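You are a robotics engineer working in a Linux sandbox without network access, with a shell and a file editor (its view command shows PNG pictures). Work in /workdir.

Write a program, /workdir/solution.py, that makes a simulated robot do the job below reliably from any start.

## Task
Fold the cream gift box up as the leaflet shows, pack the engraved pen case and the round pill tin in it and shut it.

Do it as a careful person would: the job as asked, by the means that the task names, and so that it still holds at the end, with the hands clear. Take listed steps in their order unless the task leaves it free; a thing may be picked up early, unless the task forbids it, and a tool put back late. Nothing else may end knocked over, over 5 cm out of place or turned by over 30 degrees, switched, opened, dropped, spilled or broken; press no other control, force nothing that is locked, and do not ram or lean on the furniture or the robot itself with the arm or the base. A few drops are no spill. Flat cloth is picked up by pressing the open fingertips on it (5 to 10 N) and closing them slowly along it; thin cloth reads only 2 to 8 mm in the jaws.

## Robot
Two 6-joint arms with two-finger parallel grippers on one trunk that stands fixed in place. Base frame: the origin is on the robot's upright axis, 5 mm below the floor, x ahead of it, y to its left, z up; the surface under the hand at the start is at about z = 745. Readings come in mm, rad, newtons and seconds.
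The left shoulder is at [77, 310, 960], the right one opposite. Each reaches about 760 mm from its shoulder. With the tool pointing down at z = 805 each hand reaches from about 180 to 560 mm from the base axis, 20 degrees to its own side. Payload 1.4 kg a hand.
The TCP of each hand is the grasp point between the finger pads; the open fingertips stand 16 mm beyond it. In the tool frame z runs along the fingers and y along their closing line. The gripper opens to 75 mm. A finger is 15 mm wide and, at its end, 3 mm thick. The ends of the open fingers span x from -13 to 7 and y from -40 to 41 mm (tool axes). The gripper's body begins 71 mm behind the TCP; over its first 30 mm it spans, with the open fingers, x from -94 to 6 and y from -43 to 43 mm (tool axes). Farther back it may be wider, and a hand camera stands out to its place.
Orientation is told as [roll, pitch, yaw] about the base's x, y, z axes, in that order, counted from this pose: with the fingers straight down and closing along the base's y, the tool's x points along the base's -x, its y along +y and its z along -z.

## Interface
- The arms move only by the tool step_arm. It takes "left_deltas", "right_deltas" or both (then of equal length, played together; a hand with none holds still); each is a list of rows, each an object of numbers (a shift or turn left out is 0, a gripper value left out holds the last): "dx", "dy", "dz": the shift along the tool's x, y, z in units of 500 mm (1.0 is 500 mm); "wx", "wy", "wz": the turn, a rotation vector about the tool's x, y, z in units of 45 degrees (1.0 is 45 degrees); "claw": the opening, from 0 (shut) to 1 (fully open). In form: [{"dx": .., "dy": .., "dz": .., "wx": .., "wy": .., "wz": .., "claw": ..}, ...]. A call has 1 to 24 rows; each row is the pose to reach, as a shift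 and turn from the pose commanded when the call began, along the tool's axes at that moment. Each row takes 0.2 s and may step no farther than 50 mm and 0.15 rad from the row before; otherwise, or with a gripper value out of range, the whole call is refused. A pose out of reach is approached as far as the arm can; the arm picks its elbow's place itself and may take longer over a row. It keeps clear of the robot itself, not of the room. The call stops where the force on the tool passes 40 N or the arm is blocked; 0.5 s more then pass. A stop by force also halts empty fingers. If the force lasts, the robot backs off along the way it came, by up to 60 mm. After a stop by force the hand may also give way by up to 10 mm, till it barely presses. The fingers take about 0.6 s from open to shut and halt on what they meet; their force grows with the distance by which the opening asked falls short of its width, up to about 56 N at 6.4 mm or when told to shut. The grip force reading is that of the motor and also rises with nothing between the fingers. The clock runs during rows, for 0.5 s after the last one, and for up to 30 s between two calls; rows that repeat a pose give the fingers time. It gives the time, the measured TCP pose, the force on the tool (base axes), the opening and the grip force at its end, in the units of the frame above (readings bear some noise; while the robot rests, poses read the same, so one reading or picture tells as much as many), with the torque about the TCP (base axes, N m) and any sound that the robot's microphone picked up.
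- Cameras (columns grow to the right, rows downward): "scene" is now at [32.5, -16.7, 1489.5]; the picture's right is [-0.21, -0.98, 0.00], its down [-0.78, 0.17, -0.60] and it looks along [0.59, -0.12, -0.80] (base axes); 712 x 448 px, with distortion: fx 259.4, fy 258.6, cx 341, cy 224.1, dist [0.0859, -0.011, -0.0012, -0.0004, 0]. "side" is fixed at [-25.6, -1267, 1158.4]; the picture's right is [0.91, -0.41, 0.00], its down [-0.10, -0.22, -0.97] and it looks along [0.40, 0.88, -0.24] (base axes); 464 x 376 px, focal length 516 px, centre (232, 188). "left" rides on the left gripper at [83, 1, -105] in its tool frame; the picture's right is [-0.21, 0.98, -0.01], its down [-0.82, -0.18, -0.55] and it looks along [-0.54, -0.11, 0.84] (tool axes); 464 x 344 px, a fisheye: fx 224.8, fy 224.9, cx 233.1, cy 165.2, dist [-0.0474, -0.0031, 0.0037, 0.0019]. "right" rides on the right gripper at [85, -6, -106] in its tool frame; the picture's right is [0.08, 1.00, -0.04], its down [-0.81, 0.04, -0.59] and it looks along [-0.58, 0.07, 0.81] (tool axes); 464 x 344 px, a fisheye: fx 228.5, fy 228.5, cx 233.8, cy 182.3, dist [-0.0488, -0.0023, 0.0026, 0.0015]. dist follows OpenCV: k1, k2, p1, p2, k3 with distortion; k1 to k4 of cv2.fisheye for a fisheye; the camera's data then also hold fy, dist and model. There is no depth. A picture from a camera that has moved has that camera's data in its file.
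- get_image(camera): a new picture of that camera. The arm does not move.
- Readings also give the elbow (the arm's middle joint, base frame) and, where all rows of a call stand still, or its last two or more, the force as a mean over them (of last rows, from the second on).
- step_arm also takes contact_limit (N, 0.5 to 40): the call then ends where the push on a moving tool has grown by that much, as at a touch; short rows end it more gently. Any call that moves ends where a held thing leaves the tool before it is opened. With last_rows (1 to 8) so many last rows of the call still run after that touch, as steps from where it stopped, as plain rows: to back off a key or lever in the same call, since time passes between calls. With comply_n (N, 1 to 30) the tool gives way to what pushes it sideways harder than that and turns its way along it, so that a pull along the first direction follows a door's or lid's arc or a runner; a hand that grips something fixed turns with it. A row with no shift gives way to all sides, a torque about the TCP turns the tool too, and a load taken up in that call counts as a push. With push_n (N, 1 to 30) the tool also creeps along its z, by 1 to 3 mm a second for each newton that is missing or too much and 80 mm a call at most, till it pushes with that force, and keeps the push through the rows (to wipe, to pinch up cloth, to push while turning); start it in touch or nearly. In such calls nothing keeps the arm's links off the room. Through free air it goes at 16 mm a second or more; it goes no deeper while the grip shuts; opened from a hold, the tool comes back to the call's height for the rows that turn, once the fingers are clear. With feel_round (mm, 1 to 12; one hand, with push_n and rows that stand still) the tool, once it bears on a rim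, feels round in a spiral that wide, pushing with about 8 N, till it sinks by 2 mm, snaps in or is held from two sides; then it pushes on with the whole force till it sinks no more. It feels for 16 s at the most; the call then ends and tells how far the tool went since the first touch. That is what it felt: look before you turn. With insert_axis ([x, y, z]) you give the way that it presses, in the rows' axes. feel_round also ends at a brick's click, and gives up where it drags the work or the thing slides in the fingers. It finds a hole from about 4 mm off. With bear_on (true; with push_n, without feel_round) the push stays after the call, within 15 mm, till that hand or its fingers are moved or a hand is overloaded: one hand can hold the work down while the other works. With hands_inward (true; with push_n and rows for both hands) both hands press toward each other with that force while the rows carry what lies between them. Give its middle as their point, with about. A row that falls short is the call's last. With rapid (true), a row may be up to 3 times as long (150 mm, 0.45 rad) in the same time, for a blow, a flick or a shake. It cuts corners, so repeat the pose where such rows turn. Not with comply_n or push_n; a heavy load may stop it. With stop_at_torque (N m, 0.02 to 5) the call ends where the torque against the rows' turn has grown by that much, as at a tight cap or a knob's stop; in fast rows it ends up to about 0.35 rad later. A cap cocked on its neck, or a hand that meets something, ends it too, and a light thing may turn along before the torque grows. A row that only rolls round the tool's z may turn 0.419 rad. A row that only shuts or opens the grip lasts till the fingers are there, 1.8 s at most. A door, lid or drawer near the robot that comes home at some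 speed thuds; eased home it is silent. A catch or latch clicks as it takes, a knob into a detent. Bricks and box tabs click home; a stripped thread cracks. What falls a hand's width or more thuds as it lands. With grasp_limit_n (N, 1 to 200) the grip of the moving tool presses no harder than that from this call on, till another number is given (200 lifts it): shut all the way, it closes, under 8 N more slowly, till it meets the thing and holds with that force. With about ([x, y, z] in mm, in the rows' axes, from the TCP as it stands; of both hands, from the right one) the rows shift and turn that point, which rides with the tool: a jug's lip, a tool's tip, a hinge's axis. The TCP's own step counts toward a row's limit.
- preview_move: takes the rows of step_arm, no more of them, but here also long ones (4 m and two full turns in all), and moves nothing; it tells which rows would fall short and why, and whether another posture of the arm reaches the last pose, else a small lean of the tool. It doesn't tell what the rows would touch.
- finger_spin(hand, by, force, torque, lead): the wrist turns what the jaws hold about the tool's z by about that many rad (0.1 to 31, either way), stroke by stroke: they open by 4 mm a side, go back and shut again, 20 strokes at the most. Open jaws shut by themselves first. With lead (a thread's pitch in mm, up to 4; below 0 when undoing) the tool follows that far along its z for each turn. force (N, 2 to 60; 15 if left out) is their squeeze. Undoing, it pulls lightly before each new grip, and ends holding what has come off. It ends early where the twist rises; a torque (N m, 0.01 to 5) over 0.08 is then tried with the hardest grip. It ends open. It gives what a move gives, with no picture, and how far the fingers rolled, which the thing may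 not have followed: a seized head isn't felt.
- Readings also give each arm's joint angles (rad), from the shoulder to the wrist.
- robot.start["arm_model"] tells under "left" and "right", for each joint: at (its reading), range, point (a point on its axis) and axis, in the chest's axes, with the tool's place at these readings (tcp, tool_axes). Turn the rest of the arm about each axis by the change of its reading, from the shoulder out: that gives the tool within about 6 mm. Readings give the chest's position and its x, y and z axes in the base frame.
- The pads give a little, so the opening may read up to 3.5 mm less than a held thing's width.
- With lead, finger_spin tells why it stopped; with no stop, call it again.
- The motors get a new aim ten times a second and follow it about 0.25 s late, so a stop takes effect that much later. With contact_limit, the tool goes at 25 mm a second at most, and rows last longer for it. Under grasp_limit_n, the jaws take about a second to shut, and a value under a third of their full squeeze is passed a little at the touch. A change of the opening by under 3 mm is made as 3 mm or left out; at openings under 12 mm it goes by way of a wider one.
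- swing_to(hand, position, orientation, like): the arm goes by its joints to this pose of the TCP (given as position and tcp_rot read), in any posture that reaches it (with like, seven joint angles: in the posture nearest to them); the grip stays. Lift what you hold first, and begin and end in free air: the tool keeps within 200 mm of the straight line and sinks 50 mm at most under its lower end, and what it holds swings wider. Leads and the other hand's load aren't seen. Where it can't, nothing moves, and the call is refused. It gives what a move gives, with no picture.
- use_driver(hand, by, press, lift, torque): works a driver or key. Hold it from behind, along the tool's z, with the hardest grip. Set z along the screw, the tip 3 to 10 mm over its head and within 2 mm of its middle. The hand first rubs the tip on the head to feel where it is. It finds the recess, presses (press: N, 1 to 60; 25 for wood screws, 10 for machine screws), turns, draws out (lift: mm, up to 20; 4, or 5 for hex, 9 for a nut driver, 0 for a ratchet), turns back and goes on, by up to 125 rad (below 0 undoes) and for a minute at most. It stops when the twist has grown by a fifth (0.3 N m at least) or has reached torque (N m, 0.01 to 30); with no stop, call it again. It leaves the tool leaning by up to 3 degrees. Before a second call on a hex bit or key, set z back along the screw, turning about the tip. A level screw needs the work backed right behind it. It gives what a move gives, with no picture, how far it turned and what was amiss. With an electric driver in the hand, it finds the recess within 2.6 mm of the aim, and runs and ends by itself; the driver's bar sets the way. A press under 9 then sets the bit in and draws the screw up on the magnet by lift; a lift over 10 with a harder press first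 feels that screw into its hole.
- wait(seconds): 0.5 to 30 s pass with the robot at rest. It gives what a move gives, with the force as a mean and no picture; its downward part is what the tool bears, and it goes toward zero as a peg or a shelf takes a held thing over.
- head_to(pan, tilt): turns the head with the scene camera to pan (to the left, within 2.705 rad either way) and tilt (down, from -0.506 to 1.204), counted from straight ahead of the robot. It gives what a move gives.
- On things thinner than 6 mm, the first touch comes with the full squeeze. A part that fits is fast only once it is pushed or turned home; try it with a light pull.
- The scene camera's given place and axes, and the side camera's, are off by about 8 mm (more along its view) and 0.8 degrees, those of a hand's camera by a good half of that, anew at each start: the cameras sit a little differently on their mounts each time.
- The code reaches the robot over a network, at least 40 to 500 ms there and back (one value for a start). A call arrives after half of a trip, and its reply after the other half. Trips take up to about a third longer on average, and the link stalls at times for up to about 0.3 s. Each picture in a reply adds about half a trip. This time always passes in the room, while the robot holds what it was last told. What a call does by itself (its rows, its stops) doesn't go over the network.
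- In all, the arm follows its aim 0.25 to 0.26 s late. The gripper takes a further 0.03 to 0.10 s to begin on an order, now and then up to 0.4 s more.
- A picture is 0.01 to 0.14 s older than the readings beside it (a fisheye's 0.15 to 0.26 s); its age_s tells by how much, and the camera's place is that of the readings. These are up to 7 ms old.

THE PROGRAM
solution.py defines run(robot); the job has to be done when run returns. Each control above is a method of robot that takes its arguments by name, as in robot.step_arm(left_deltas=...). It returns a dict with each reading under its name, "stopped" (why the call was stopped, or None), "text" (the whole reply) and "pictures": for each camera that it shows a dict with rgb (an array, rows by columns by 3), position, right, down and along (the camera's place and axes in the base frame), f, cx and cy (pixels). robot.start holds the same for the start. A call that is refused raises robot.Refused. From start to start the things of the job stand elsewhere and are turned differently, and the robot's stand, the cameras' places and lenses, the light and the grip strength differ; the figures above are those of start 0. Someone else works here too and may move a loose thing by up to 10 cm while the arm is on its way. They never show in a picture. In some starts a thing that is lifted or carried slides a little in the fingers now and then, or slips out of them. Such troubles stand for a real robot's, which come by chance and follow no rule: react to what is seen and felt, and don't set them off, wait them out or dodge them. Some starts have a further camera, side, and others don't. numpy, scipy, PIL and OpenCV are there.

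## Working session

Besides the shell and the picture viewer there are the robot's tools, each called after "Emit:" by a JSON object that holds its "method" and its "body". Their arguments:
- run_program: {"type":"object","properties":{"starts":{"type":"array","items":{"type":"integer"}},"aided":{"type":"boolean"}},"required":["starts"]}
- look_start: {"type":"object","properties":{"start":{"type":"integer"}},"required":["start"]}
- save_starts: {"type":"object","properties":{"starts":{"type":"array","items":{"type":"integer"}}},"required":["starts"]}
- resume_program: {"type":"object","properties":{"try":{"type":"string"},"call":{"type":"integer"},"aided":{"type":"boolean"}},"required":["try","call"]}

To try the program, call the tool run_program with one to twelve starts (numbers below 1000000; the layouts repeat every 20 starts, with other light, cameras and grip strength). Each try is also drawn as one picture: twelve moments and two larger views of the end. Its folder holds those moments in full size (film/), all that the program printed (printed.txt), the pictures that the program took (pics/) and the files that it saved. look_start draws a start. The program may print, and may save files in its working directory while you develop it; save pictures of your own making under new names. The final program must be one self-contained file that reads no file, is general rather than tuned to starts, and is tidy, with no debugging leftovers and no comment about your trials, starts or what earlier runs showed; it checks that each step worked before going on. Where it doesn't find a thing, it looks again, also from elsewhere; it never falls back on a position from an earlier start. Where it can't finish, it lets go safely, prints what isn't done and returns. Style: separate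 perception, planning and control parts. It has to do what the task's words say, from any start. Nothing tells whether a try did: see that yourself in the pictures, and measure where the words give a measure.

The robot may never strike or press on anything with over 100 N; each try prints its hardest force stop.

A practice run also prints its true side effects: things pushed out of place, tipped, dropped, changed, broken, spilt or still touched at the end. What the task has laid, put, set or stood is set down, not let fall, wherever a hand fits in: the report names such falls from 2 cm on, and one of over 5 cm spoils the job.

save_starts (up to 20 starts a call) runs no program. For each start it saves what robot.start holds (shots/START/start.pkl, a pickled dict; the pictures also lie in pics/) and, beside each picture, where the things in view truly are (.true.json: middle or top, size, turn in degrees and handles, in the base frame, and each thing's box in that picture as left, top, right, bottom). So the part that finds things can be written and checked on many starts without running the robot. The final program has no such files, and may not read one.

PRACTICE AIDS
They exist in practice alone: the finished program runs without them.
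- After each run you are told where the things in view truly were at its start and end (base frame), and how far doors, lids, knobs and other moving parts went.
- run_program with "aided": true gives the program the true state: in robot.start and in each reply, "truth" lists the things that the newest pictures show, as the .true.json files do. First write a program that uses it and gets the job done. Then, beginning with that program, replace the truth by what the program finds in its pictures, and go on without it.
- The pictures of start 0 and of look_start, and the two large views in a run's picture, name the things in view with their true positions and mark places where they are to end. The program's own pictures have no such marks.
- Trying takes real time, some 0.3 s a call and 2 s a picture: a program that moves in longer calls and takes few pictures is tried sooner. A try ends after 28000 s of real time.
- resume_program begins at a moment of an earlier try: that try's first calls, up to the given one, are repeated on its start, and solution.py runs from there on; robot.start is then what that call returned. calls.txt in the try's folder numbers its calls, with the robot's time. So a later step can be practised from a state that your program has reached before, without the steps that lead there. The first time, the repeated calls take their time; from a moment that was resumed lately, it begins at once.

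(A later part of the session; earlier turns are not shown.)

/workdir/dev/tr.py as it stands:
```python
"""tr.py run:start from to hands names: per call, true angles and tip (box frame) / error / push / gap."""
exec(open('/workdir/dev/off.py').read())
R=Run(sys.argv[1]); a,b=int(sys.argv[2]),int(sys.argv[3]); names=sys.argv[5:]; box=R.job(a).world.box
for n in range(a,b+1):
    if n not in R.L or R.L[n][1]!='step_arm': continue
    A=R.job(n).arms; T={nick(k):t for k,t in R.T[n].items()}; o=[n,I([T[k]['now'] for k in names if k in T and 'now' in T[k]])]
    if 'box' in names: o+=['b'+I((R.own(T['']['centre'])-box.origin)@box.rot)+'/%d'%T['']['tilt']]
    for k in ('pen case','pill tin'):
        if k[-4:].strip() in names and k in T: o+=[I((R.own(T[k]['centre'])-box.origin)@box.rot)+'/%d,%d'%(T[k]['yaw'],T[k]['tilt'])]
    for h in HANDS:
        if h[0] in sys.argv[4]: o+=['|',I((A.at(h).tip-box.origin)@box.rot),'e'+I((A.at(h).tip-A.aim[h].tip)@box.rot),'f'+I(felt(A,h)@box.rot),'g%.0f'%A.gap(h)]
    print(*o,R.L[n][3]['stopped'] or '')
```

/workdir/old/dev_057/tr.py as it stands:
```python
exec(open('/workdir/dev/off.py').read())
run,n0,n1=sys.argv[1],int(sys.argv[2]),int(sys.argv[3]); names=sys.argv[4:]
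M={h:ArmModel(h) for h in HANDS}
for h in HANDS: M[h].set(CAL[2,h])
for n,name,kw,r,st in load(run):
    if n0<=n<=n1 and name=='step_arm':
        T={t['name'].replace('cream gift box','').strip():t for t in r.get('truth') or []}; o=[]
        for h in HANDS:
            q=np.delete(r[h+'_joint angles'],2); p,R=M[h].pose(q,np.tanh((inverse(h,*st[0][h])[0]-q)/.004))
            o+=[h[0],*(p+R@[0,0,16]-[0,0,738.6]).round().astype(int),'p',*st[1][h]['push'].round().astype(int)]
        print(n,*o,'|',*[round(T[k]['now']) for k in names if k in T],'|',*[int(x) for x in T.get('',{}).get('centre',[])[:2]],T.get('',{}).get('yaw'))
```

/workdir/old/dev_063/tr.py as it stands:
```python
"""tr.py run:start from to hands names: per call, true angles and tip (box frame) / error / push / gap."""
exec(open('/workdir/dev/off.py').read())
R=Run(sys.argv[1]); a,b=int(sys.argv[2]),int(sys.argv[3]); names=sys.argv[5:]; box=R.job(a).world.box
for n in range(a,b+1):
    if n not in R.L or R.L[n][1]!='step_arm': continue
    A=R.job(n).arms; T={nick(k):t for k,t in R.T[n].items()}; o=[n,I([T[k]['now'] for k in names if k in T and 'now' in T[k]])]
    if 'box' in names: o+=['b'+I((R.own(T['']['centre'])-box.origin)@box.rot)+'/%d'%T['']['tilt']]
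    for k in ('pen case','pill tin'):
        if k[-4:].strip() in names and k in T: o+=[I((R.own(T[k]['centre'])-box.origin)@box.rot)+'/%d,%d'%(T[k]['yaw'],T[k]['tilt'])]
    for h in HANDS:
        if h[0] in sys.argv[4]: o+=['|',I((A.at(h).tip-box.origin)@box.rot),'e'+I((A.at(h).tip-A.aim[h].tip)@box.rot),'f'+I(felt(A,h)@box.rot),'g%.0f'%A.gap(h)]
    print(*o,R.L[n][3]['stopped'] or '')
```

```bash
cd /workdir/dev && python tr.py 082:4514 452 475 l front top inner box 2>&1 | cut -c1-220 | tail -40
```

```text
452 84,30,106 b-2,6,2/1 | -10,87,5 e-10,0,-9 f1,2,3 g36 
453 85,27,108 b-2,7,2/1 | -10,87,5 e-10,-4,-9 f1,2,5 g36 
454 85,26,109 b-2,7,2/1 | -10,87,5 e-10,-5,-9 f1,2,5 g36 
455 85,26,109 b-2,7,2/1 | -10,87,5 e-10,-5,-9 f1,2,5 g36 
456 84,26,110 b-3,9,2/1 | -12,93,4 e-12,1,-9 f1,12,6 g36 
457 84,26,110 b-3,9,2/1 | -12,93,4 e-12,0,-9 f1,12,5 g36 
458 84,26,110 b-3,9,2/1 | -13,94,4 e-13,-1,-10 f0,12,2 g36 
459 84,26,110 b-3,9,2/1 | -13,94,3 e-13,-1,-10 f0,12,-3 g36 
460 84,26,110 b-3,10,1/1 | -14,94,3 e-14,-1,-11 f0,9,-4 g36 
461 84,25,111 b-3,10,1/1 | -13,92,3 e-13,-3,-11 f0,6,-2 g36 
462 82,22,110 b-4,42,29/14 | -14,117,51 e-14,14,-32 f-2,-2,19 g38 
463 34,23,105 b61,322,296/56 | 20,348,375 e-1,-3,-1 f0,0,1 g40 
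465 34,22,106 b60,324,296/56 | 19,350,375 e-2,-2,-1 f0,0,1 g39 
466 32,13,116 b60,325,295/58 | 19,350,375 e-2,-2,-1 f0,0,1 g38 
467 32,12,117 b60,326,295/58 | 19,350,375 e-2,-2,-1 f0,0,1 g38 
```

```bash
cd /workdir/dev && grep -n "def \|^class " act.py job.py | cut -c1-140 && wc -l *.py | tail -30
```

```text
act.py:3:class Hands:
act.py:8:    def __init__(self, arms, planner, world):
act.py:12:    def go(self, hand, aim, box=None):
act.py:21:    def hover(self, stroke):
act.py:24:    def park(self, hand, box=None):
act.py:28:    def leave(self, *strokes):
act.py:32:    def let_go(self):
act.py:54:    def holding(self, work, hold):
act.py:68:    def braced(self, hand, aims, **options):
act.py:76:    def roll(self, stroke):
act.py:81:        def rock(level, width, force, step):
act.py:108:    def follow(self, work, limit):
act.py:132:    def hook(self, work, hold):
act.py:139:    def curl(self, work, hold):
act.py:159:    def press_tabs(self, stroke):
act.py:170:    def level(self, stroke):
act.py:176:    def pinch(self, work, hold=None, squeeze=FULL_GRIP):
act.py:195:    def crease(self, work, hold):
act.py:199:    def drag(self, *strokes):
act.py:210:    def shut(self, closer, tucker):
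act.py:215:        def both(closing, bending):
act.py:233:    def tuck(self, closer, tucker, depth):
act.py:239:        def bend(lid, flap):
act.py:258:    def move_thing(self, stroke):
act.py:263:        def carry(way, down):
job.py:7:class Job:
job.py:10:    def __init__(self, robot):
job.py:23:    def angle(self, name):
job.py:27:    def until(done, tries, complaint, enough=None):
job.py:36:    def until_folded(self, name, wanted, enough, tries):
job.py:40:    def carry_out(self, strokes, perform, expected, mishaps=()):
job.py:52:    def do(self, step, perform, outcome, attempt, mishaps=()):
job.py:56:    def arrange(self, step, vary=0):
job.py:68:    def make_room(self, step, wanted):
job.py:82:    def find_thing(self, name, guess=None):
job.py:95:    def move_thing(self, name, goals, attempt):
job.py:112:    def survey(self):
job.py:123:    def look_round(self, hand):
job.py:132:    def lift_edge(self, name):
job.py:137:    def raise_sides(self):
job.py:138:        def room(name):
job.py:148:    def turn_ears(self):
job.py:154:    def lock_front(self):
job.py:155:        def rolled():
job.py:171:    def fold_lid(self):
job.py:182:    def pack(self):
job.py:191:    def shut(self):
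job.py:192:        def is_shut():
job.py:201:    def look_aslant(self):
job.py:213:def run(robot):
   279 act.py
     1 cal_data.py
    47 cam.py
    18 ck.py
    12 cr.py
   135 ctl.py
    20 cu.py
     9 dbg.py
    36 dry.py
     9 ed.py
  2312 final.py
   224 job.py
   182 kin.py
    92 lab.py
    19 mont.py
    75 off.py
   670 plan.py
   532 see.py
     9 sh.py
   243 shape.py
    63 sim.py
     8 tb.py
    20 tn.py
    12 tr.py
    13 tt.py
    18 tth.py
    22 wrap.py
  5080 total
```

```bash
cd /workdir/dev && cat act.py
```

```text
class Hands:
    """Carries out the planned strokes."""

    FULL_GRIP = 200

    def __init__(self, arms, planner, world):
        self.arms, self.planner, self.world = arms, planner, world
        self.hold = None

    def go(self, hand, aim, box=None):
        arms = self.arms
        start, goal = arms.joints(hand, arms.aim[hand]), arms.joints(hand, aim)
        if np.abs(goal - start).max() > 0.01:
            route = self.planner.route(hand, start, goal, aim.gap, box or self.world.box, arms.balls(other(hand)))
            if route is None:
                raise Stopped("no free way for the " + hand + " hand")
            arms.travel(hand, route, aim.gap)

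    def hover(self, stroke):
        self.go(stroke.hand, *stroke.keys[0])

    def park(self, hand, box=None):
        self.go(hand, self.arms.models[hand].aim(READY, self.arms.aim[hand].gap), box)
        self.arms.settle(hand)

    def leave(self, *strokes):
        for stroke in strokes:
            self.park(stroke.hand, stroke.keys[-1][1])

    def let_go(self):
        """Opens both hands, draws them out of whatever they touch and takes them away."""
        arms = self.arms
        hands = sorted(HANDS, key=lambda hand: self.hold is not None and self.hold.hand == hand)
        for hand in hands:
            here = arms.at(hand)
            if self.world.box and here.tip[2] < self.world.box.origin[2] + 260:
                loose = here.but(gap=min(here.gap + (40 if self.hold else 16), OPENING) if here.gap > 1 else 0)
                ways = [[loose.moved(-out * here.rot[:, 2]), loose.moved(up * EZ - out * here.rot[:, 2])]
                        for out, up in ((35, 55), (15, 60), (35, 20), (0, 50), (0, 20))]
                way = next((way for way in ways if all(leeway(*arms.models[hand].joints(aim)) > 0 for aim in way)),
                           ways[-1])
                with suppress(Stopped):
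                    self.braced(hand, [here, loose, loose], grasp_limit_n=self.FULL_GRIP)
                with suppress(Stopped):
                    self.braced(hand, way, step=10)
            self.hold = None
        for hand in hands * 2:
            with suppress(Stopped):
                self.park(hand)

    @contextmanager
    def holding(self, work, hold):
        """Brings the working hand to its start and away again, while the other one holds the blank down."""
        if hold:
            way = [hold.key(hold.first.toward(hold.shapes[0], share)) for share in np.linspace(0, 1, 4)]
            self.hold = hold
            self.arms.move({hold.hand: way + [hold.aims[1]]}, step=10)
        self.hover(work)
        yield
        self.leave(work)
        if self.hold:
            self.arms.move({hold.hand: way[::-1] + [hold.aims[0]]}, step=15)
            self.hold = None
            self.park(hold.hand, work.keys[-1][1].folded({"base": 0}))

    def braced(self, hand, aims, **options):
        """Moves the working hand while the holding hand takes up a share of its sideways push."""
        ways = {hand: aims}
        if self.hold:
            held = self.hold.aims[1]
            ways[other(hand)] = [held.but(push=held.push - aim.push * [0.55, 0.55, 0]) for aim in aims]
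        self.arms.move(ways, **options)

    def roll(self, stroke):
        arms, hand, pose = self.arms, stroke.hand, stroke.pose
        axis = unit(rotvec(pose(10, 0, 0, 0).rot @ pose(0, 0, 0, 0).rot.T))
        wide, span = stroke.length + 8, stroke.length - 1.5

        def rock(level, width, force, step):
            """Tips the hand until the finger on the card just bears most of the push, or just doesn't."""
            for _ in range(6):
                torque, load = 1000 * (axis @ arms.reply[hand + "_torque"]), max(arms.reply[hand + "_ft_force"][2], 5)
                share = 0.5 - torque / width / load
                if (share > 0.7) == (step > 0):
                    break
                level += step
                arms.move({hand: pose(level, 0, width, width, force)})
            return level

        level = -np.degrees(3.0 / wide)
        arms.move({hand: [pose(level, 0, wide, wide), pose(level, 0, wide, wide, 10)]}, step=5)
        level = rock(level, wide, 10, 0.9)
        arms.play({hand: [pose(level, 0, width, width, 10) for width in (wide - 3.2, wide - 6.4, span, span)]})
        arms.move({hand: pose(level - 0.8, 0, span, span, 27)})
        level = rock(rock(level - 0.8, span, 27, -0.8), span, 27, 0.45)
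        arms.play({hand: [pose(level, 0, span, span - 8, 27)]}, grasp_limit_n=17)
        for k, angle in enumerate((8, 20, stroke.top)):
            arms.move({hand: pose(angle, 0, span, span - 11.5 - 3.2 * k, 27 - k)}, step=4, rest=8 * (k == 2),
                      grasp_limit_n=18 + k / 2)
        arms.move({hand: pose(stroke.top * 0.6, 0, span, arms.aim[hand].gap, 16)}, step=6)
        arms.play({hand: [pose(stroke.top * 0.6, 0, span + 8, span + 8, force) for force in (12, 8, 4, 0)]},
                  grasp_limit_n=self.FULL_GRIP)
        arms.move({hand: stroke.aims[-1]}, step=12)
        self.leave(stroke)

    def follow(self, work, limit):
        """Pushes a panel through its course as hard as the card needs; tells that force and how far it got."""
        arms, hand, shapes = self.arms, work.hand, work.shapes
        tips = np.array([work.key(shape, 0).tip for shape in shapes])
        run = np.r_[0, np.cumsum(np.linalg.norm(np.diff(tips, axis=0), axis=1))]
        self.braced(hand, [work.aims[1], work.key(shapes[0], 0), work.key(shapes[0], 1)], step=6)
        at, force, stalls = 0, 2.5, 0
        for _ in range(50):
            ahead = min(np.searchsorted(run, run[at] + 10), len(run) - 1)
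            with suppress(Slipped):
                self.braced(hand, [work.key(shapes[i], force) for i in ((at + ahead + 1) // 2, ahead)], step=8)
            offsets = arms.at(hand).tip - tips
            nearest = min(range(max(at - 4, 0), ahead + 1), key=lambda i: np.linalg.norm(offsets[i]))
            passed = (offsets * np.gradient(tips, axis=0)).sum(1) > 0
            reached = next((i for i in range(nearest, len(run)) if not passed[i]), len(run) - 1)
            stalls += run[reached] - run[at] < 2 and force >= limit
            force = float(np.clip(force + np.clip((run[ahead] - run[reached]) * 0.17, -2.5, 2), 1, limit))
            at = reached
            if run[-1] - run[at] < 12:
                limit = min(limit, force + 2)
            if stalls == 2 or run[-1] - run[at] <= 2:
                break
        return force, at

    def hook(self, work, hold):
        with self.holding(work, hold):
            force, shapes = self.follow(work, 14)[0], work.shapes
            self.braced(work.hand, [work.key(shapes[-1], force)], rest=12)
            easing = [work.key(shapes[len(shapes) * 7 // 8], force / 2), work.key(shapes[len(shapes) * 3 // 4], 0)]
            self.braced(work.hand, easing + work.aims[-2:], step=8)

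    def curl(self, work, hold):
        """Rolls the inner wall over and pinches it to the front wall; eased by one finger, its tabs drop home."""
        arms, hand, home = self.arms, work.hand, work.home
        shut, out = work.key(home, 0), home.flat_axes("front")[:, 0]
        pinching = [shut.moved(-out * max(gap - 10, 0) / 2).but(gap=gap) for gap in (20, 12, 0, 0)]
        easing = [work.key(home, 0, max(gap, 10)).but(gap=gap, push=outward * out - down * EZ)
                  for gap, outward, down in ((0, 10, 0), (11.5, 10, 0), (15, 10, 5),
                                             (15, 10, 10), (15, 7, 12), (15, 3, 10))]
        with self.holding(work, hold):
            reached = self.follow(work, 22)[1]
            if work.shapes[reached].slope("inner") < 212:
                back = [work.key(shape, 0) for shape in work.shapes[reached::-3]]
                self.braced(hand, back + work.aims[1::-1], step=10)
                raise Stopped("the inner wall doesn't roll over")
            for aim in (pinching + easing) * 2:
                if arms.clicks < 2 and arms.gap(hand) > 4.5:
                    with suppress(Stopped):
                        self.braced(hand, [aim], rest=2)
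            self.braced(hand, [shut.but(gap=30)] * 2 + [work.aims[-1]], step=12)

    def press_tabs(self, stroke):
        """Presses on the front wall's top until its tabs click, unless the wall gives way."""
        arms, hand, (above, top, _) = self.arms, stroke.hand, stroke.aims
        arms.move({hand: top}, step=8)
        for force in (6, 12, 18, 24, 30):
            arms.move({hand: top.but(push=-force * EZ)}, rest=3)
            if arms.clicks > 1 or arms.at(hand).tip[2] < top.tip[2] - 9:
                break
        arms.move({hand: [top, above]}, step=10)
        self.leave(stroke)

    def level(self, stroke):
        """Tips the box's body back onto the table."""
        way = [stroke.key(stroke.first.toward(stroke.shapes[0], share), 2 * share) for share in np.linspace(0, 1, 4)]
        self.arms.move({stroke.hand: way + stroke.aims[:1]}, step=6)
        self.leave(stroke)

    def pinch(self, work, hold=None, squeeze=FULL_GRIP):
        """Takes a panel between the fingers and leads it on; a fold is kept at its farthest for a while."""
        arms, hand, shapes, pushes = self.arms, work.hand, work.shapes, work.pushes
        with self.holding(work, hold):
            for aim in work.entry:
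                arms.move({hand: aim}, step=7)
            arms.move({hand: work.entry[-1].but(gap=0)}, rest=1)
            if not 0.5 < arms.gap(hand) < 8:
                raise Stopped("the card is not between the fingers")
            farthest = np.argmax([sum(shape.angles.values()) for shape in shapes])
            for i in range(1, len(shapes)):
                way = [work.key(shapes[i - 1].toward(shapes[i], share), 0, 0,
                                pushes[i - 1] * (1 - share) + pushes[i] * share)
                       for share in np.linspace(0, 1, 9)[1:]]
                self.braced(hand, way, step=10, grasp_limit_n=squeeze if i <= farthest else self.FULL_GRIP)
                if i == farthest:
                    self.braced(hand, way[-1:], rest=10, grasp_limit_n=self.FULL_GRIP)
            arms.move({hand: [work.key(shapes[-1], 24)] * 3 + work.aims[-1:]}, step=10)

    def crease(self, work, hold):
        """A light grip lets the card slide till the crease is at the fingertips; the full one then sharpens it."""
        self.pinch(work, hold, 18)

    def drag(self, *strokes):
        """Slides the flat blank along the table under the fingertips of both hands."""
        self.hover(strokes[0])
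        start, goal, ways = strokes[0].shapes[0], strokes[0].shapes[-1], {}
        for stroke in strokes:
            way = [stroke.key(start.toward(goal, share), 10) for share in np.linspace(0, 1, 8)]
            pulled = [aim.but(push=aim.push + 3.5 * unit(aim.tip - before.tip)) for before, aim in zip(way, way[1:])]
            ways[stroke.hand] = [way[0].relaxed(), way[0], *pulled, way[-1], way[-1].relaxed(), stroke.aims[-1]]
        self.arms.move(ways, step=6)
        self.leave(*strokes)

    def shut(self, closer, tucker):
        """One hand bends the lid over and holds the back wall up; the other tucks the flap in and presses down."""
        arms, box = self.arms, self.world.box
        _, ajar, _, low = tucking(box)

        def both(closing, bending):
            arms.move({closer.hand: closing, tucker.hand: bending}, step=8)

        self.hover(closer)
        both(closer.aims[1], tucker.backing(0, 3))
        both(closer.lifting + [closer.key(closer.upright, 2)], tucker.backing(0.5, 3))
        both([closer.key(closed(box, min(max(lid, box.angles["lid"]), ajar)), 3, 0.5) for lid in (10, 25, 40, ajar)],
             [tucker.backing(force) for force in (3, 3, 2.5, 1.5)])
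        both(closer.key(closed(box, ajar), 2, -1), tucker.approach)
        if not any(self.tuck(closer, tucker, depth) for depth in (2, 7, 12)):
            both(closer.aims[-1], tucker.approach[1])
            raise Stopped("the flap doesn't go in")
        holding = closed(box, ajar, None, 88)
        both(closer.key(holding, 0, 1), tucker.pressing(low + 5, 2.5, arms.aim[tucker.hand].gap))
        both(closer.key(holding, 0, 0.5), [tucker.pressing(90, 3)] + [tucker.pressing(90, 8)] * 5)
        both(closer.aims[-1], [tucker.pressing(90, 0), tucker.aims[-1]])
        self.leave(closer, tucker)

    def tuck(self, closer, tucker, depth):
        """Bends the flap in and lowers the lid; tells whether the flap has got behind the front wall."""
        arms, box = self.arms, self.world.box
        _, ajar, high, low = tucking(box)
        extra, front = dict.fromkeys(HANDS, 0.0), box.rot[:, 1]

        def bend(lid, flap):
            """Brings lid and flap to their angles, adding the push that was lacking so far; tells the miss."""
            share = np.interp(flap, (52, 104), (0, 1))
            back, force = 90 - 3.5 * share, 4.5 * share
            aims = {closer.hand: closer.key(closed(box, ajar, None, back), 0, force),
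                    tucker.hand: tucker.key(closed(box, lid, flap, back), force, depth * share)}
            arms.move({hand: aim.but(push=aim.push + extra[hand] * front) for hand, aim in aims.items()}, step=8)
            for hand in HANDS:
                extra[hand] = np.clip(extra[hand] + 0.7 * arms.shortfall(hand) @ front, -4, 4)
            return ((arms.at(tucker.hand).tip - aims[tucker.hand].tip) @ box.rot)[1:].max()

        bend(ajar - 8, 52)
        misses = [bend(high, flap) for flap in (52, 72, 90, 104, 104)]
        if misses[-1] < 8 and all(bend(lid, 105) < 7 for lid in np.linspace(high, low, 5)[1:]):
            return True
        for lid, flap in ((high, 100), (high, 52), (ajar - 8, 52)):
            bend(lid, flap)
        return False

    def move_thing(self, stroke):
        """Carries a thing to its goal; if the way is blocked, it is put back where it was."""
        arms, hand = self.arms, stroke.hand
        take, lifted, *carried, put, away = stroke.aims[1:]

        def carry(way, down):
            for aims, step in ((way, 15), ([down], 8)):
                if abs(arms.gap(hand) - lifted.gap) > 11:
                    raise Stopped("the thing is not between the fingers")
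                arms.move({hand: [aim.but(gap=0) for aim in aims]}, step=step, rest=1)

        arms.move({hand: take}, step=10)
        arms.move({hand: take.but(gap=0)}, rest=4, grasp_limit_n=30)
        try:
            carry([lifted, *carried], put)
        except Stopped:
            here = arms.at(hand)
            carry([here.but(tip=[*here.tip[:2], lifted.tip[2]]), lifted], take)
            raise
        wide = arms.gap(hand) + 13
        arms.move({hand: [aim.but(gap=wide) for aim in (put, put, put, away)]}, step=12, grasp_limit_n=self.FULL_GRIP)
        self.leave(stroke)
```

```bash
cd /workdir/dev && cat job.py ctl.py
```

```text
# ======================================================================================
# The job
# ======================================================================================

class Job:
    """Takes the leaflet's steps in their order and looks after each whether it worked."""

    def __init__(self, robot):
        self.world, self.arms = World(), Arms(robot)
        self.eyes = Eyes(robot, self.arms, self.world)
        self.planner = Planner(self.arms.models, self.world)
        self.hands = Hands(self.arms, self.planner, self.world)
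        self.stages = {"finding the blank and the things": self.survey,
                       "raising the sides": self.raise_sides,
                       "turning the ears in": self.turn_ears,
                       "rolling the front wall in": self.lock_front,
                       "folding the lid's wings and flap": self.fold_lid,
                       "packing the pen case and the pill tin": self.pack,
                       "shutting the lid": self.shut}

    def angle(self, name):
        return self.world.box.angles[name]

    @staticmethod
    def until(done, tries, complaint, enough=None):
        """Counts tries until something is done; after the last one, it has to be good enough at least."""
        for attempt in range(tries):
            if done():
                return
            yield attempt
        if not (enough or done)():
            raise Failed(complaint)

    def until_folded(self, name, wanted, enough, tries):
        return self.until(lambda: self.angle(name) > wanted, tries, f"the {name} doesn't stay folded",
                          lambda: self.angle(name) > enough)

    def carry_out(self, strokes, perform, expected, mishaps=()):
        try:
            self.hands.hover(strokes[-1])
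            if self.eyes.box_moved():
                self.hands.park(strokes[-1].hand)
                expected, mishaps = self.world.box, ()
            else:
                perform(*strokes)
        except Stopped:
            self.hands.let_go()
        self.eyes.track(expected, mishaps)

    def do(self, step, perform, outcome, attempt, mishaps=()):
        strokes = self.arrange(step, min(4 * attempt, 12))
        self.carry_out(strokes, perform, self.world.box.folded(outcome), mishaps)

    def arrange(self, step, vary=0):
        """The strokes for a step; the box is first moved to a better place if that is needed."""
        for wanted in (5, 2, 0, 0):
            strokes, margin = self.planner.choose(step(self.world.box), vary)
            if margin > wanted or not self.make_room(step, max(margin + 2, 0)):
                break
        else:
            strokes = self.planner.choose(step(self.world.box), vary)[0]
        if not strokes:
            raise Failed("there is no room for the hands")
        return strokes

    def make_room(self, step, wanted):
        move = self.planner.rearrangement(step, wanted)
        if move is None:
            return False
        goal, transport, taken = move
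        for name in THINGS:
            for attempt in self.until(lambda: not in_the_way(self.world.things[name], self.world.box, taken), 5,
                                      f"the {name} is in the way"):
                self.move_thing(name, self.planner.spare_spots(name, taken), attempt)
        strokes = self.planner.choose(transport(goal, self.world.box))[0]
        if strokes:
            self.carry_out(strokes, self.hands.drag if transport is to_drag else self.hands.pinch, goal)
        return True

    def find_thing(self, name, guess=None):
        guesses = [near for near in (guess, self.world.things.get(name)) if near]
        if any(self.eyes.find_thing(name, near=near) for near in (*guesses, None)):
            return
        self.world.things.pop(name, None)
        for hand, aim in self.planner.lookouts():
            self.hands.go(hand, aim)
            found = self.eyes.find_thing(name, hand)
            self.hands.park(hand)
            if found:
                return
        raise Failed(f"the {name} is nowhere to be seen")

    def move_thing(self, name, goals, attempt):
        """Takes a thing, after a close look at it, to the first of the goals that can be reached."""
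        expected = None
        try:
            stroke = self.planner.thing_move(name, goals, 3 * attempt)
            self.hands.hover(stroke)
            if self.eyes.find_thing(name, stroke.hand, self.world.things[name]) or attempt > 1:
                stroke = stroke.redrawn(self.world.things[name])
                self.hands.hover(stroke)
                expected = stroke.goal
                self.hands.move_thing(stroke)
            self.hands.park(stroke.hand)
        except Stopped:
            self.hands.let_go()
        self.find_thing(name, expected)
        self.eyes.track(self.world.box)

    def survey(self):
        self.hands.let_go()
        for _ in self.until(lambda: not self.world.doubt, 4, "the blank is not seen clearly"):
            if self.eyes.find_blank():
                views = [view for hand in HANDS for view in self.look_round(hand)]
                if not self.eyes.box_moved():
                    self.eyes.learn(views)
        self.arms.aim = {hand: self.arms.at(hand) for hand in HANDS}
        for name in THINGS:
            self.find_thing(name)

    def look_round(self, hand):
        for aim in self.planner.viewpoints(hand, 14):
            try:
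                self.hands.go(hand, aim)
                yield self.eyes.through(hand)
            except Stopped:
                self.hands.let_go()
        self.hands.park(hand)

    def lift_edge(self, name):
        """Brings a flat panel's edge off the table, far enough for a finger to get under it."""
        for attempt in self.until(lambda: self.world.box.lift(name) > 7.5, 12, f"the {name} stays flat"):
            self.do(partial(to_lift_edge, name), self.hands.roll, {name: 14}, attempt)

    def raise_sides(self):
        def room(name):
            lifted = self.world.box.folded({name: 14})
            return min(self.planner.choose(to_lift_edge(name, self.world.box))[1],
                       self.planner.choose(to_raise_side(name, lifted))[1])

        for name in sorted(SIDES, key=room, reverse=True):
            for attempt in self.until_folded(name, 70, 58, 5):
                self.lift_edge(name)
                self.do(partial(to_raise_side, name), self.hands.hook, {name: 82}, attempt)

    def turn_ears(self):
        for name in EARS:
            for attempt in self.until_folded(name, 80, 70, 5):
                most = 167 if self.angle(name) > 65 else 157
                self.do(partial(to_turn_ear, name, most), self.hands.pinch, {name: 90}, attempt)

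    def lock_front(self):
        def rolled():
            return self.angle("front") > 80 and self.world.box.slope("inner") > 230

        home, *sprung = front_shapes((89, 81, 98), (50, 55, 12), (50, 55, 58), (38, 30, 12))
        for attempt in self.until(lambda: rolled() and self.arms.clicks > 1, 10, "the front wall doesn't lock", rolled):
            self.arms.clicks *= rolled()
            if self.angle("front") < 22:
                self.lift_edge("inner")
                self.do(to_raise_front, self.hands.pinch, dict(zip(FRONT, (46, 1, 10))), attempt)
            elif self.world.box.slope("inner") < 85:
                self.do(to_crease_top, self.hands.crease, dict(zip(FRONT, (40, 50, 10))), attempt // 3)
            else:
                self.do(to_curl_inner, self.hands.curl, home | dict.fromkeys(SIDES, 88), attempt // 3, sprung)
                if rolled() and self.arms.clicks < 2:
                    self.do(to_press_tabs, self.hands.press_tabs, home, 0, sprung)

    def fold_lid(self):
        for attempt in self.until(lambda: self.world.box.slope("lid") > 9, 6, "the back wall doesn't come up"):
            for name in (*WINGS, "flap"):
                self.lift_edge(name)
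            self.do(to_raise_back, self.hands.pinch, {"back": 20}, attempt)
        for name, most, rest in ((WINGS[0], 169, 97), (WINGS[1], 169, 97), ("flap", 104, 57)):
            for attempt in self.until_folded(name, rest - 11, rest - 17, 4):
                self.do(partial(to_fold_on_lid, name, most + 3 * attempt), self.hands.hook, {name: rest}, attempt)
                for retry in self.until(lambda: self.angle("base") > -8, 3, "the box stays tipped up"):
                    self.do(to_level, self.hands.level, {"base": 0}, retry)

    def pack(self):
        for step in [partial(to_put_in, name, self.world.things[name]) for name in THINGS] + [to_shut]:
            self.arrange(step)
        for name in [*THINGS] * 2:
            self.find_thing(name)
            for attempt in self.until(lambda: packed(self.world.things[name], self.world.box), 6,
                                      f"the {name} is not in the box"):
                self.move_thing(name, [seat(name, self.world.box)], attempt)

    def shut(self):
        def is_shut():
            return self.world.box.slope("lid") > 172 and self.angle("flap") > 78

        down, *ajar = (dict(zip(("back", "lid", "flap"), row))
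                       for row in ((88, 93, 86), (87, 80, 95), (80, 45, 55), (83, 50, 0)))
        for attempt in self.until(is_shut, 4, "the lid doesn't stay shut"):
            self.do(to_shut, self.hands.shut, down, attempt, ajar)
            self.eyes.track(self.world.box, [down, *ajar], [*self.look_aslant()])

    def look_aslant(self):
        for hand in HANDS:
            aim = self.planner.side_view(hand)
            try:
                if aim:
                    self.hands.go(hand, aim)
                    yield self.eyes.box_view(hand)
                    self.hands.park(hand)
            except Stopped:
                self.hands.let_go()


def run(robot):
    job = Job(robot)
    remaining = list(job.stages)
    try:
        while remaining:
            job.stages[remaining[0]]()
            remaining.pop(0)
    except (Failed, Stopped, robot.Refused, ValueError, LookupError, cv2.error) as trouble:
        job.hands.let_go()
        print(f"Stopped because {trouble}. Not done: {'; '.join(remaining)}.")
    else:
        print("The box is folded, packed and shut.")


# ======================================================================================
# Control
# ======================================================================================

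class Stopped(Exception):
    """A move was cut short."""


class Slipped(Stopped):
    """A move was cut short because something slid out from between the fingers."""


class Failed(Exception):
    """A step can't be done or didn't work."""


def subdivided(ways, parts):
    """Cuts the legs of the hands' ways alike, each into as many parts as any hand needs."""
    rows = {hand: [] for hand in ways}
    for legs in zip(*(zip(way, way[1:]) for way in ways.values())):
        count = int(np.ceil(max(1, *(parts(*leg) for leg in legs))))
        for hand, (start, end) in zip(ways, legs):
            rows[hand] += [start.toward(end, k / count) for k in range(1, count)] + [end]
    return rows


class Arms:
    """Moves the fingertips along true paths, allowing for the joints' errors, friction and give."""

    FRICTION = np.array([0.0045, 0.014, 0.009, 0.007, 0.009, 0.008])
    DROOP = np.array([0.0, 0.0, 0.002, 0.0, 0.0, 0.0])

    def __init__(self, robot):
        self.robot, self.clicks = robot, 0
        self.models = {hand: ArmModel(hand) for hand in HANDS}
        self.drive = {hand: np.zeros(6) for hand in HANDS}
        self.read(robot.start)
        self.sent = {hand: self.command(hand, self.q[hand], OPENING) for hand in HANDS}
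        self.aim = {hand: self.at(hand) for hand in HANDS}

    def read(self, reply):
        self.reply = reply
        self.q = {hand: np.delete(reply[hand + "_joint angles"], 2) for hand in HANDS}
        self.clicks += sum(line.count("click") for line in reply["text"].splitlines() if "heard" in line)

    @staticmethod
    def command(hand, q, gap):
        pos, rot = forward(hand, q)
        return Aim(pos + rot @ TIP, rot, gap)

    def gap(self, hand):
        return float(np.clip(self.reply[hand + "_finger_gap"], 0, OPENING))

    def pull(self, hand):
        """Which way each motor pulls, from -1 to 1."""
        return np.tanh((inverse(hand, self.sent[hand].pos, self.sent[hand].rot)[0] - self.q[hand]) / 0.004)

    def at(self, hand):
        return self.models[hand].aim(self.q[hand], self.gap(hand), self.pull(hand))

    def joints(self, hand, aim):
        return self.models[hand].joints(aim)[0]

    def balls(self, hand):
        return arm_balls(hand, self.q[hand], self.at(hand))

    def shortfall(self, hand):
        """The push that would bring the fingertips to where they are aimed."""
        arms = levers(hand, self.q[hand], TIP)
        return np.linalg.solve(arms.T @ (arms / JOINT_STIFFNESS[:, None]), self.aim[hand].tip - self.at(hand).tip)

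    def move(self, ways, step=30.0, rest=0, **options):
        """Leads the hands through their aims together; step is the longest row in mm."""
        def parts(start, end):
            return max(np.linalg.norm(end.tip - start.tip) / step, start.angle_to(end) / min(0.1, step / 100),
                       abs(end.gap - start.gap) / 25, np.linalg.norm(end.push - start.push) / 2.5)

        ways = {hand: way if isinstance(way, list) else [way] for hand, way in ways.items()}
        legs = max(map(len, ways.values()))
        rows = subdivided({hand: [self.aim[hand]] + way + way[-1:] * (legs - len(way))
                           for hand, way in ways.items()}, parts)
        self.play({hand: aims + aims[-1:] * rest for hand, aims in rows.items()}, **options)

    def travel(self, hand, route, gap):
        """Moves a hand through free air along a list of joint angles."""
        aims = []
        for start, end in zip(route, route[1:]):
            count = int(max(np.abs(end - start)[:3].sum() / 0.085, np.abs(end - start).sum() / 0.14)) + 1
            aims += [self.models[hand].aim(q, gap) for q in np.linspace(start, end, count + 1)[1:]]
        self.play({hand: aims})

    def play(self, aims, **options):
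        """Sends one row for each aim, or more where the robot's limits ask for it."""
        rows = subdivided({hand: [self.sent[hand]] + [self.advance(hand, aim) for aim in way]
                           for hand, way in aims.items()},
                          lambda start, end: max(np.linalg.norm(end.pos - start.pos) / 48, start.angle_to(end) / 0.145))
        for first in range(0, max(map(len, rows.values())), 24):
            deltas = {hand + "_deltas": self.deltas(hand, way[first:first + 24]) for hand, way in rows.items()}
            self.read(self.robot.step_arm(**deltas, **options))
            short = [hand for hand in HANDS
                     if self.reply["stopped"] or hand + " hand out of reach" in self.reply["text"]]
            for hand in short:
                self.sent[hand] = self.command(hand, self.q[hand], self.gap(hand))
            if short:
                self.aim.update({hand: self.at(hand) for hand in {*short, *rows}})
                reason = self.reply["stopped"] or "out of reach"
                raise (Slipped if "held thing" in reason else Stopped)(reason)

    def advance(self, hand, aim):
        """Takes on the next aim and gives the pose that has to be asked for."""
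        q = self.joints(hand, aim)
        self.drive[hand] = np.clip(self.drive[hand] + (q - self.joints(hand, self.aim[hand])) / 0.002, -1, 1)
        self.aim[hand] = aim
        q = q + self.drive[hand] * (self.FRICTION + self.models[hand].play) - self.DROOP
        q = q + levers(hand, q, TIP) @ aim.push / JOINT_STIFFNESS
        return self.command(hand, np.clip(q, JOINT_RANGE[:, 0] + 0.02, JOINT_RANGE[:, 1] - 0.02),
                            np.clip(aim.gap, 0, OPENING))

    def deltas(self, hand, commands):
        start, self.sent[hand] = self.sent[hand], commands[-1]
        rows = [[*(c.pos - start.pos) @ start.rot / 500, *rotvec(start.rot.T @ c.rot) / (np.pi / 4),
                 np.clip(c.gap / OPENING, 0, 1)]
                for c in commands]
        return [dict(zip(("dx", "dy", "dz", "wx", "wy", "wz", "claw"), map(float, row))) for row in rows]

    def pause(self):
        self.read(self.robot.wait(seconds=0.5))

    def settle(self, hand):
        """Makes the robot's commanded pose agree with the one kept here, which a stop upsets."""
        with suppress(self.robot.Refused):
            sent = self.sent[hand]
            self.read(self.robot.swing_to(hand=hand, position=sent.pos.tolist(), orientation=to_rpy(sent.rot).tolist()))
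```

```bash
cd /workdir/dev && cat tr.py && python tr.py 082:4514 432 452 lr front top inner box 2>&1 | cut -c1-220 | tail -40
```

```text
"""tr.py run:start from to hands names: per call, true angles and tip (box frame) / error / push / gap."""
exec(open('/workdir/dev/off.py').read())
R=Run(sys.argv[1]); a,b=int(sys.argv[2]),int(sys.argv[3]); names=sys.argv[5:]; box=R.job(a).world.box
for n in range(a,b+1):
    if n not in R.L or R.L[n][1]!='step_arm': continue
    A=R.job(n).arms; T={nick(k):t for k,t in R.T[n].items()}; o=[n,I([T[k]['now'] for k in names if k in T and 'now' in T[k]])]
    if 'box' in names: o+=['b'+I((R.own(T['']['centre'])-box.origin)@box.rot)+'/%d'%T['']['tilt']]
    for k in ('pen case','pill tin'):
        if k[-4:].strip() in names and k in T: o+=[I((R.own(T[k]['centre'])-box.origin)@box.rot)+'/%d,%d'%(T[k]['yaw'],T[k]['tilt'])]
    for h in HANDS:
        if h[0] in sys.argv[4]: o+=['|',I((A.at(h).tip-box.origin)@box.rot),'e'+I((A.at(h).tip-A.aim[h].tip)@box.rot),'f'+I(felt(A,h)@box.rot),'g%.0f'%A.gap(h)]
    print(*o,R.L[n][3]['stopped'] or '')
432 91,77,24 b-1,-1,0/0 | -1,76,36 e-1,-1,10 f2,-8,-21 g43 | 2,-29,1 e2,1,-2 f0,3,-14 g0 
433 91,77,24 b-1,-1,0/0 | 0,76,36 e0,-1,11 f2,-8,-23 g43 | 2,-30,2 e2,0,-1 f0,3,-14 g0 
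434 91,77,25 b-1,-1,0/0 | -1,76,36 e-1,-1,10 f2,-9,-26 g43 | 2,-30,2 e2,0,-1 f0,3,-14 g0 
435 91,76,26 b-1,-1,0/0 | -1,76,36 e-1,-1,11 f3,-10,-30 g42 | 2,-30,2 e2,0,-1 f0,3,-14 g0 
436 91,75,28 b-1,-1,0/0 | -1,76,35 e-1,-1,11 f2,-10,-31 g42 | 2,-29,2 e2,1,-1 f0,3,-14 g0 
437 91,74,31 b-1,-1,0/0 | -2,77,33 e-2,-1,8 f2,-10,-31 g42 | 2,-30,2 e2,0,-1 f0,3,-15 g0 
438 91,70,38 b-1,-1,0/0 | -2,77,31 e-2,-1,10 f2,-9,-32 g41 | 2,-30,2 e2,0,-1 f0,3,-15 g0 
439 91,50,73 b-1,-1,0/0 | -1,77,26 e-1,-2,5 f1,-8,-28 g40 | 2,-30,2 e2,0,-1 f0,4,-15 g0 
440 91,40,95 b-1,-1,0/0 | -1,79,22 e-1,-3,6 f2,-7,-29 g33 | 2,-30,2 e2,0,-1 f0,4,-15 g0 
441 85,32,101 b-1,0,0/0 | -9,78,1 e-9,-5,-13 f-1,-4,-14 g38 | 2,-29,1 e2,1,-2 f0,4,-14 g0 
442 85,32,102 b-1,0,1/1 | -8,80,3 e-8,-7,-11 f0,3,6 g37 | 3,-30,2 e3,0,-1 f0,1,-15 g0 
443 85,32,102 b-1,0,2/1 | -8,80,3 e-8,-11,-10 f0,3,6 g37 | 2,-29,2 e2,1,-1 f0,0,-15 g0 
444 85,32,102 b-1,0,2/1 | -8,81,3 e-8,-11,-10 f1,3,6 g37 | 2,-29,2 e2,1,-1 f0,0,-15 g0 
445 85,32,102 b-1,0,2/1 | -8,81,3 e-8,-11,-10 f1,3,6 g37 | 2,-29,2 e2,1,-1 f0,0,-15 g0 
446 85,31,104 b-2,3,2/1 | -10,88,4 e-10,-4,-10 f0,12,6 g37 | 0,-30,0 e0,0,-3 f0,-5,-14 g0 
447 85,31,104 b-2,4,2/1 | -10,88,4 e-10,-5,-10 f0,12,6 g37 | 0,-30,0 e0,0,-3 f0,-5,-14 g0 
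448 84,31,104 b-2,6,2/1 | -11,91,2 e-11,-4,-11 f0,13,3 g37 | 1,-27,1 e1,3,-2 f0,-6,-14 g0 
449 84,31,104 b-2,6,1/0 | -12,91,2 e-12,-3,-12 f0,13,-1 g37 | 0,-26,1 e0,4,-3 f0,-6,-14 g0 
450 84,31,104 b-2,6,1/0 | -12,91,2 e-12,-4,-12 f0,10,-3 g37 | 0,-26,1 e0,4,-2 f0,-4,-14 g0 
451 84,31,104 b-2,6,1/0 | -12,89,2 e-12,-6,-12 f0,6,-1 g37 | 0,-26,1 e0,4,-2 f0,-2,-14 g0 
452 84,30,106 b-2,6,2/1 | -10,87,5 e-10,0,-9 f1,2,3 g36 | 2,-25,2 e2,5,-1 f0,0,-14 g0 
```

```bash
cd /workdir/dev && python tr.py 082:4514 412 432 l front top inner 2>&1 | cut -c1-220; sed -n '/^def curls/,/^def presses/p' plan.py; sed -n '/^def to_curl_inner/,/^def to_press/p' plan.py; cat cu.py
```

```text
413 34,56,8 | 21,351,379 e-1,0,3 f1,0,-1 g24 
414 34,56,8 | 21,351,379 e-1,0,3 f1,0,-1 g24 
416 34,56,8 | 21,351,379 e-1,0,3 f1,0,-1 g24 
417 34,56,8 | -1,155,102 e-1,0,-1 f0,0,0 g21 
418 37,56,8 | -1,140,60 e-1,-1,0 f0,0,0 g21 
419 48,60,10 | -2,130,54 e-2,-2,0 f0,-1,-1 g40 
420 51,75,13 | -2,121,46 e-2,-2,2 f0,-1,-1 g53 
421 59,80,15 | -2,106,46 e-2,-4,3 f0,-1,-1 g41 
422 67,73,14 | -1,97,52 e-1,1,0 f0,-2,-1 g44 
423 74,69,13 | -1,90,53 e-1,4,-2 f0,-3,-1 g47 
424 81,66,13 | -1,84,52 e-1,4,-2 f0,-3,-2 g47 
425 91,65,16 | 0,76,50 e0,0,2 f0,-3,-4 g44 
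426 91,66,21 | -1,75,46 e-1,0,6 f1,-4,-7 g44 
427 91,69,23 | 0,76,42 e0,0,8 f2,-6,-9 g45 
428 91,74,21 | -1,75,40 e-1,-1,8 f1,-5,-8 g45 
429 91,75,23 | -1,76,37 e-1,-1,8 f2,-6,-11 g45 
430 91,77,24 | -1,76,36 e-1,-1,9 f2,-8,-18 g43 
431 91,77,24 | 0,76,37 e0,-1,11 f2,-8,-20 g43 
432 91,77,24 | -1,76,36 e-1,-1,10 f2,-8,-21 g43 
def curls(shapes):
    """One fingertip rolls the inner wall over into the box, once the other has the front wall upright."""
    box, axes = shapes[0], shapes[0].flat_axes("inner")
    home, height = box.folded(dict.fromkeys(FRONT, 90)), box.size[2]
    upright = 90 + min(shape.slope("inner") for shape in shapes if shape.angles["front"] > 89.9)
    for hand, sign, cant, steepest in product(HANDS, (1, -1), (0, 15, -15), (42, 37, 32)):
        def key(shape, force, gap=None, sign=sign, cant=cant, steepest=steepest):
            slope, front = shape.slope("inner"), shape.angles["front"]
            tip = shape.point("inner", [height - np.interp(slope, (200, 242, 270), (13, 8, 12)), 0, -CARD / 2])
            outward, _, upward = (shape.point("front", [height - 9, 0, -CARD / 2]) - tip) @ axes
            lean = np.clip(np.arctan2(-upward, outward), *np.radians([np.interp(slope, (205, 245), (20, 0)), steepest]))
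            backed = np.interp(front - box.angles["front"], (8, 22), (0, 1))
            tip = tip + EZ * min(upward + outward * np.tan(lean), 0) * backed
            if gap is None:
                gap = outward / np.cos(lean) + 26 * (1 - backed)
            rot = axes @ turn(EY, lean) @ tilt(EX, cant) @ pointing(-EZ, sign * EX)
            down = np.interp(slope + front, (upright, upright + 20), (0.45 - 0.3 * backed, 1))
            push = axes @ [force * (0.85 * down - 1) - min(force, 3) * down * (front > 89), 0, -force * down]
            return Aim(tip + rot[:, 1] * sign * gap / 2, rot, gap, push)

        ready = key(box, 0).moved(-14 * box.frame("inner")[1][:, 2])
        keys = [(ready.moved(EZ * 40), box), (ready, box)] + [(key(s, 5), s) for s in shapes[::-len(shapes) // 3][::-1]]
        keys += [(key(home, 0), home), (key(home, 0, 30).moved(EZ * 70), home)]
        yield Stroke(hand, keys, ("base", *FRONT), abs(cant) / 5 + 42 - steepest, key=key, shapes=shapes, home=home)


def presses(box):
def to_curl_inner(box):
    bent = box.angles["top"] + box.angles["inner"]
    rest = min(box.angles["front"], 54), min(bent - 8, 58), np.clip(bent - 58, 8, 12)
    rising = [(rest[0] + 8, 77, 20), (rest[0] / 2 + 41, 73, 18), (78, 62, 14), (90, 54, 12)]
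    stations = np.maximum(rising + [(90, 90, 28), (90, 94, 58)], rest)
    shapes = course(box.folded(dict(zip(FRONT, rest))), "inner", front_shapes(*stations))
    return curls(shapes), holds([box, shapes[-1]], base_spots(30, 0, -30), 15)


def to_press_tabs(box):
exec(open('/workdir/dev/off.py').read())
import re
for name in sys.argv[1:]:
    R=Run(name); txt=open(R.dir+'/out.txt').read().split('\n')
    i=[k for k,l in enumerate(txt) if l.startswith('curl_inner')]
    if not i: continue
    a=int(txt[i[0]-1].split('#')[-1]); b=int(txt[i[0]].split('#')[-1]); box=R.job(a+3).world.box
    print('--',name,I(box.size),'FAIL' if "roll over" in txt[i[0]] else '', 'sides',I([R.T[a][k]['now'] for k in('side+','side-','front ear+','front ear-','front','top','inner')]),'true size',R.T[a][''].get('size'))
    c=0
    for n in range(a,b):
        if n not in R.L or R.L[n][1]!='step_arm': continue
        T=R.T[n]
        if T['front']['now']<80: continue
        c+=1
        if c>7: break
        A=R.job(n).arms; h=max(HANDS,key=lambda h:(A.at(h).tip-box.origin)@box.rot[:,1] if A.at(h).tip[2]<box.origin[2]+100 else -999)
        at=A.at(h); tb=R.truebox(n)
        f=sorted([at.tip+s*at.rot[:,1]*at.gap/2 for s in(1,-1)],key=lambda p:p@box.rot[:,1])
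        o,ax=tb.frame('inner'); o2,ax2=tb.frame('front')
        print(n,I([T[k]['now'] for k in('front','top','inner','front ear+','front ear-','side+','side-')]),'in',I(((f[0]-o)@ax)[[0,2]]),'out',I(((f[1]-o2)@ax2)[[0,2]]-[box.size[2],0]),'lean',I(np.degrees(np.arcsin(-at.rot[:,2]@box.rot[:,1]))),'f',I((felt(A,h)@box.rot)[1:]),'g',I([at.gap,A.aim[h].gap,A.reply[h+'_grip_force']]))
```

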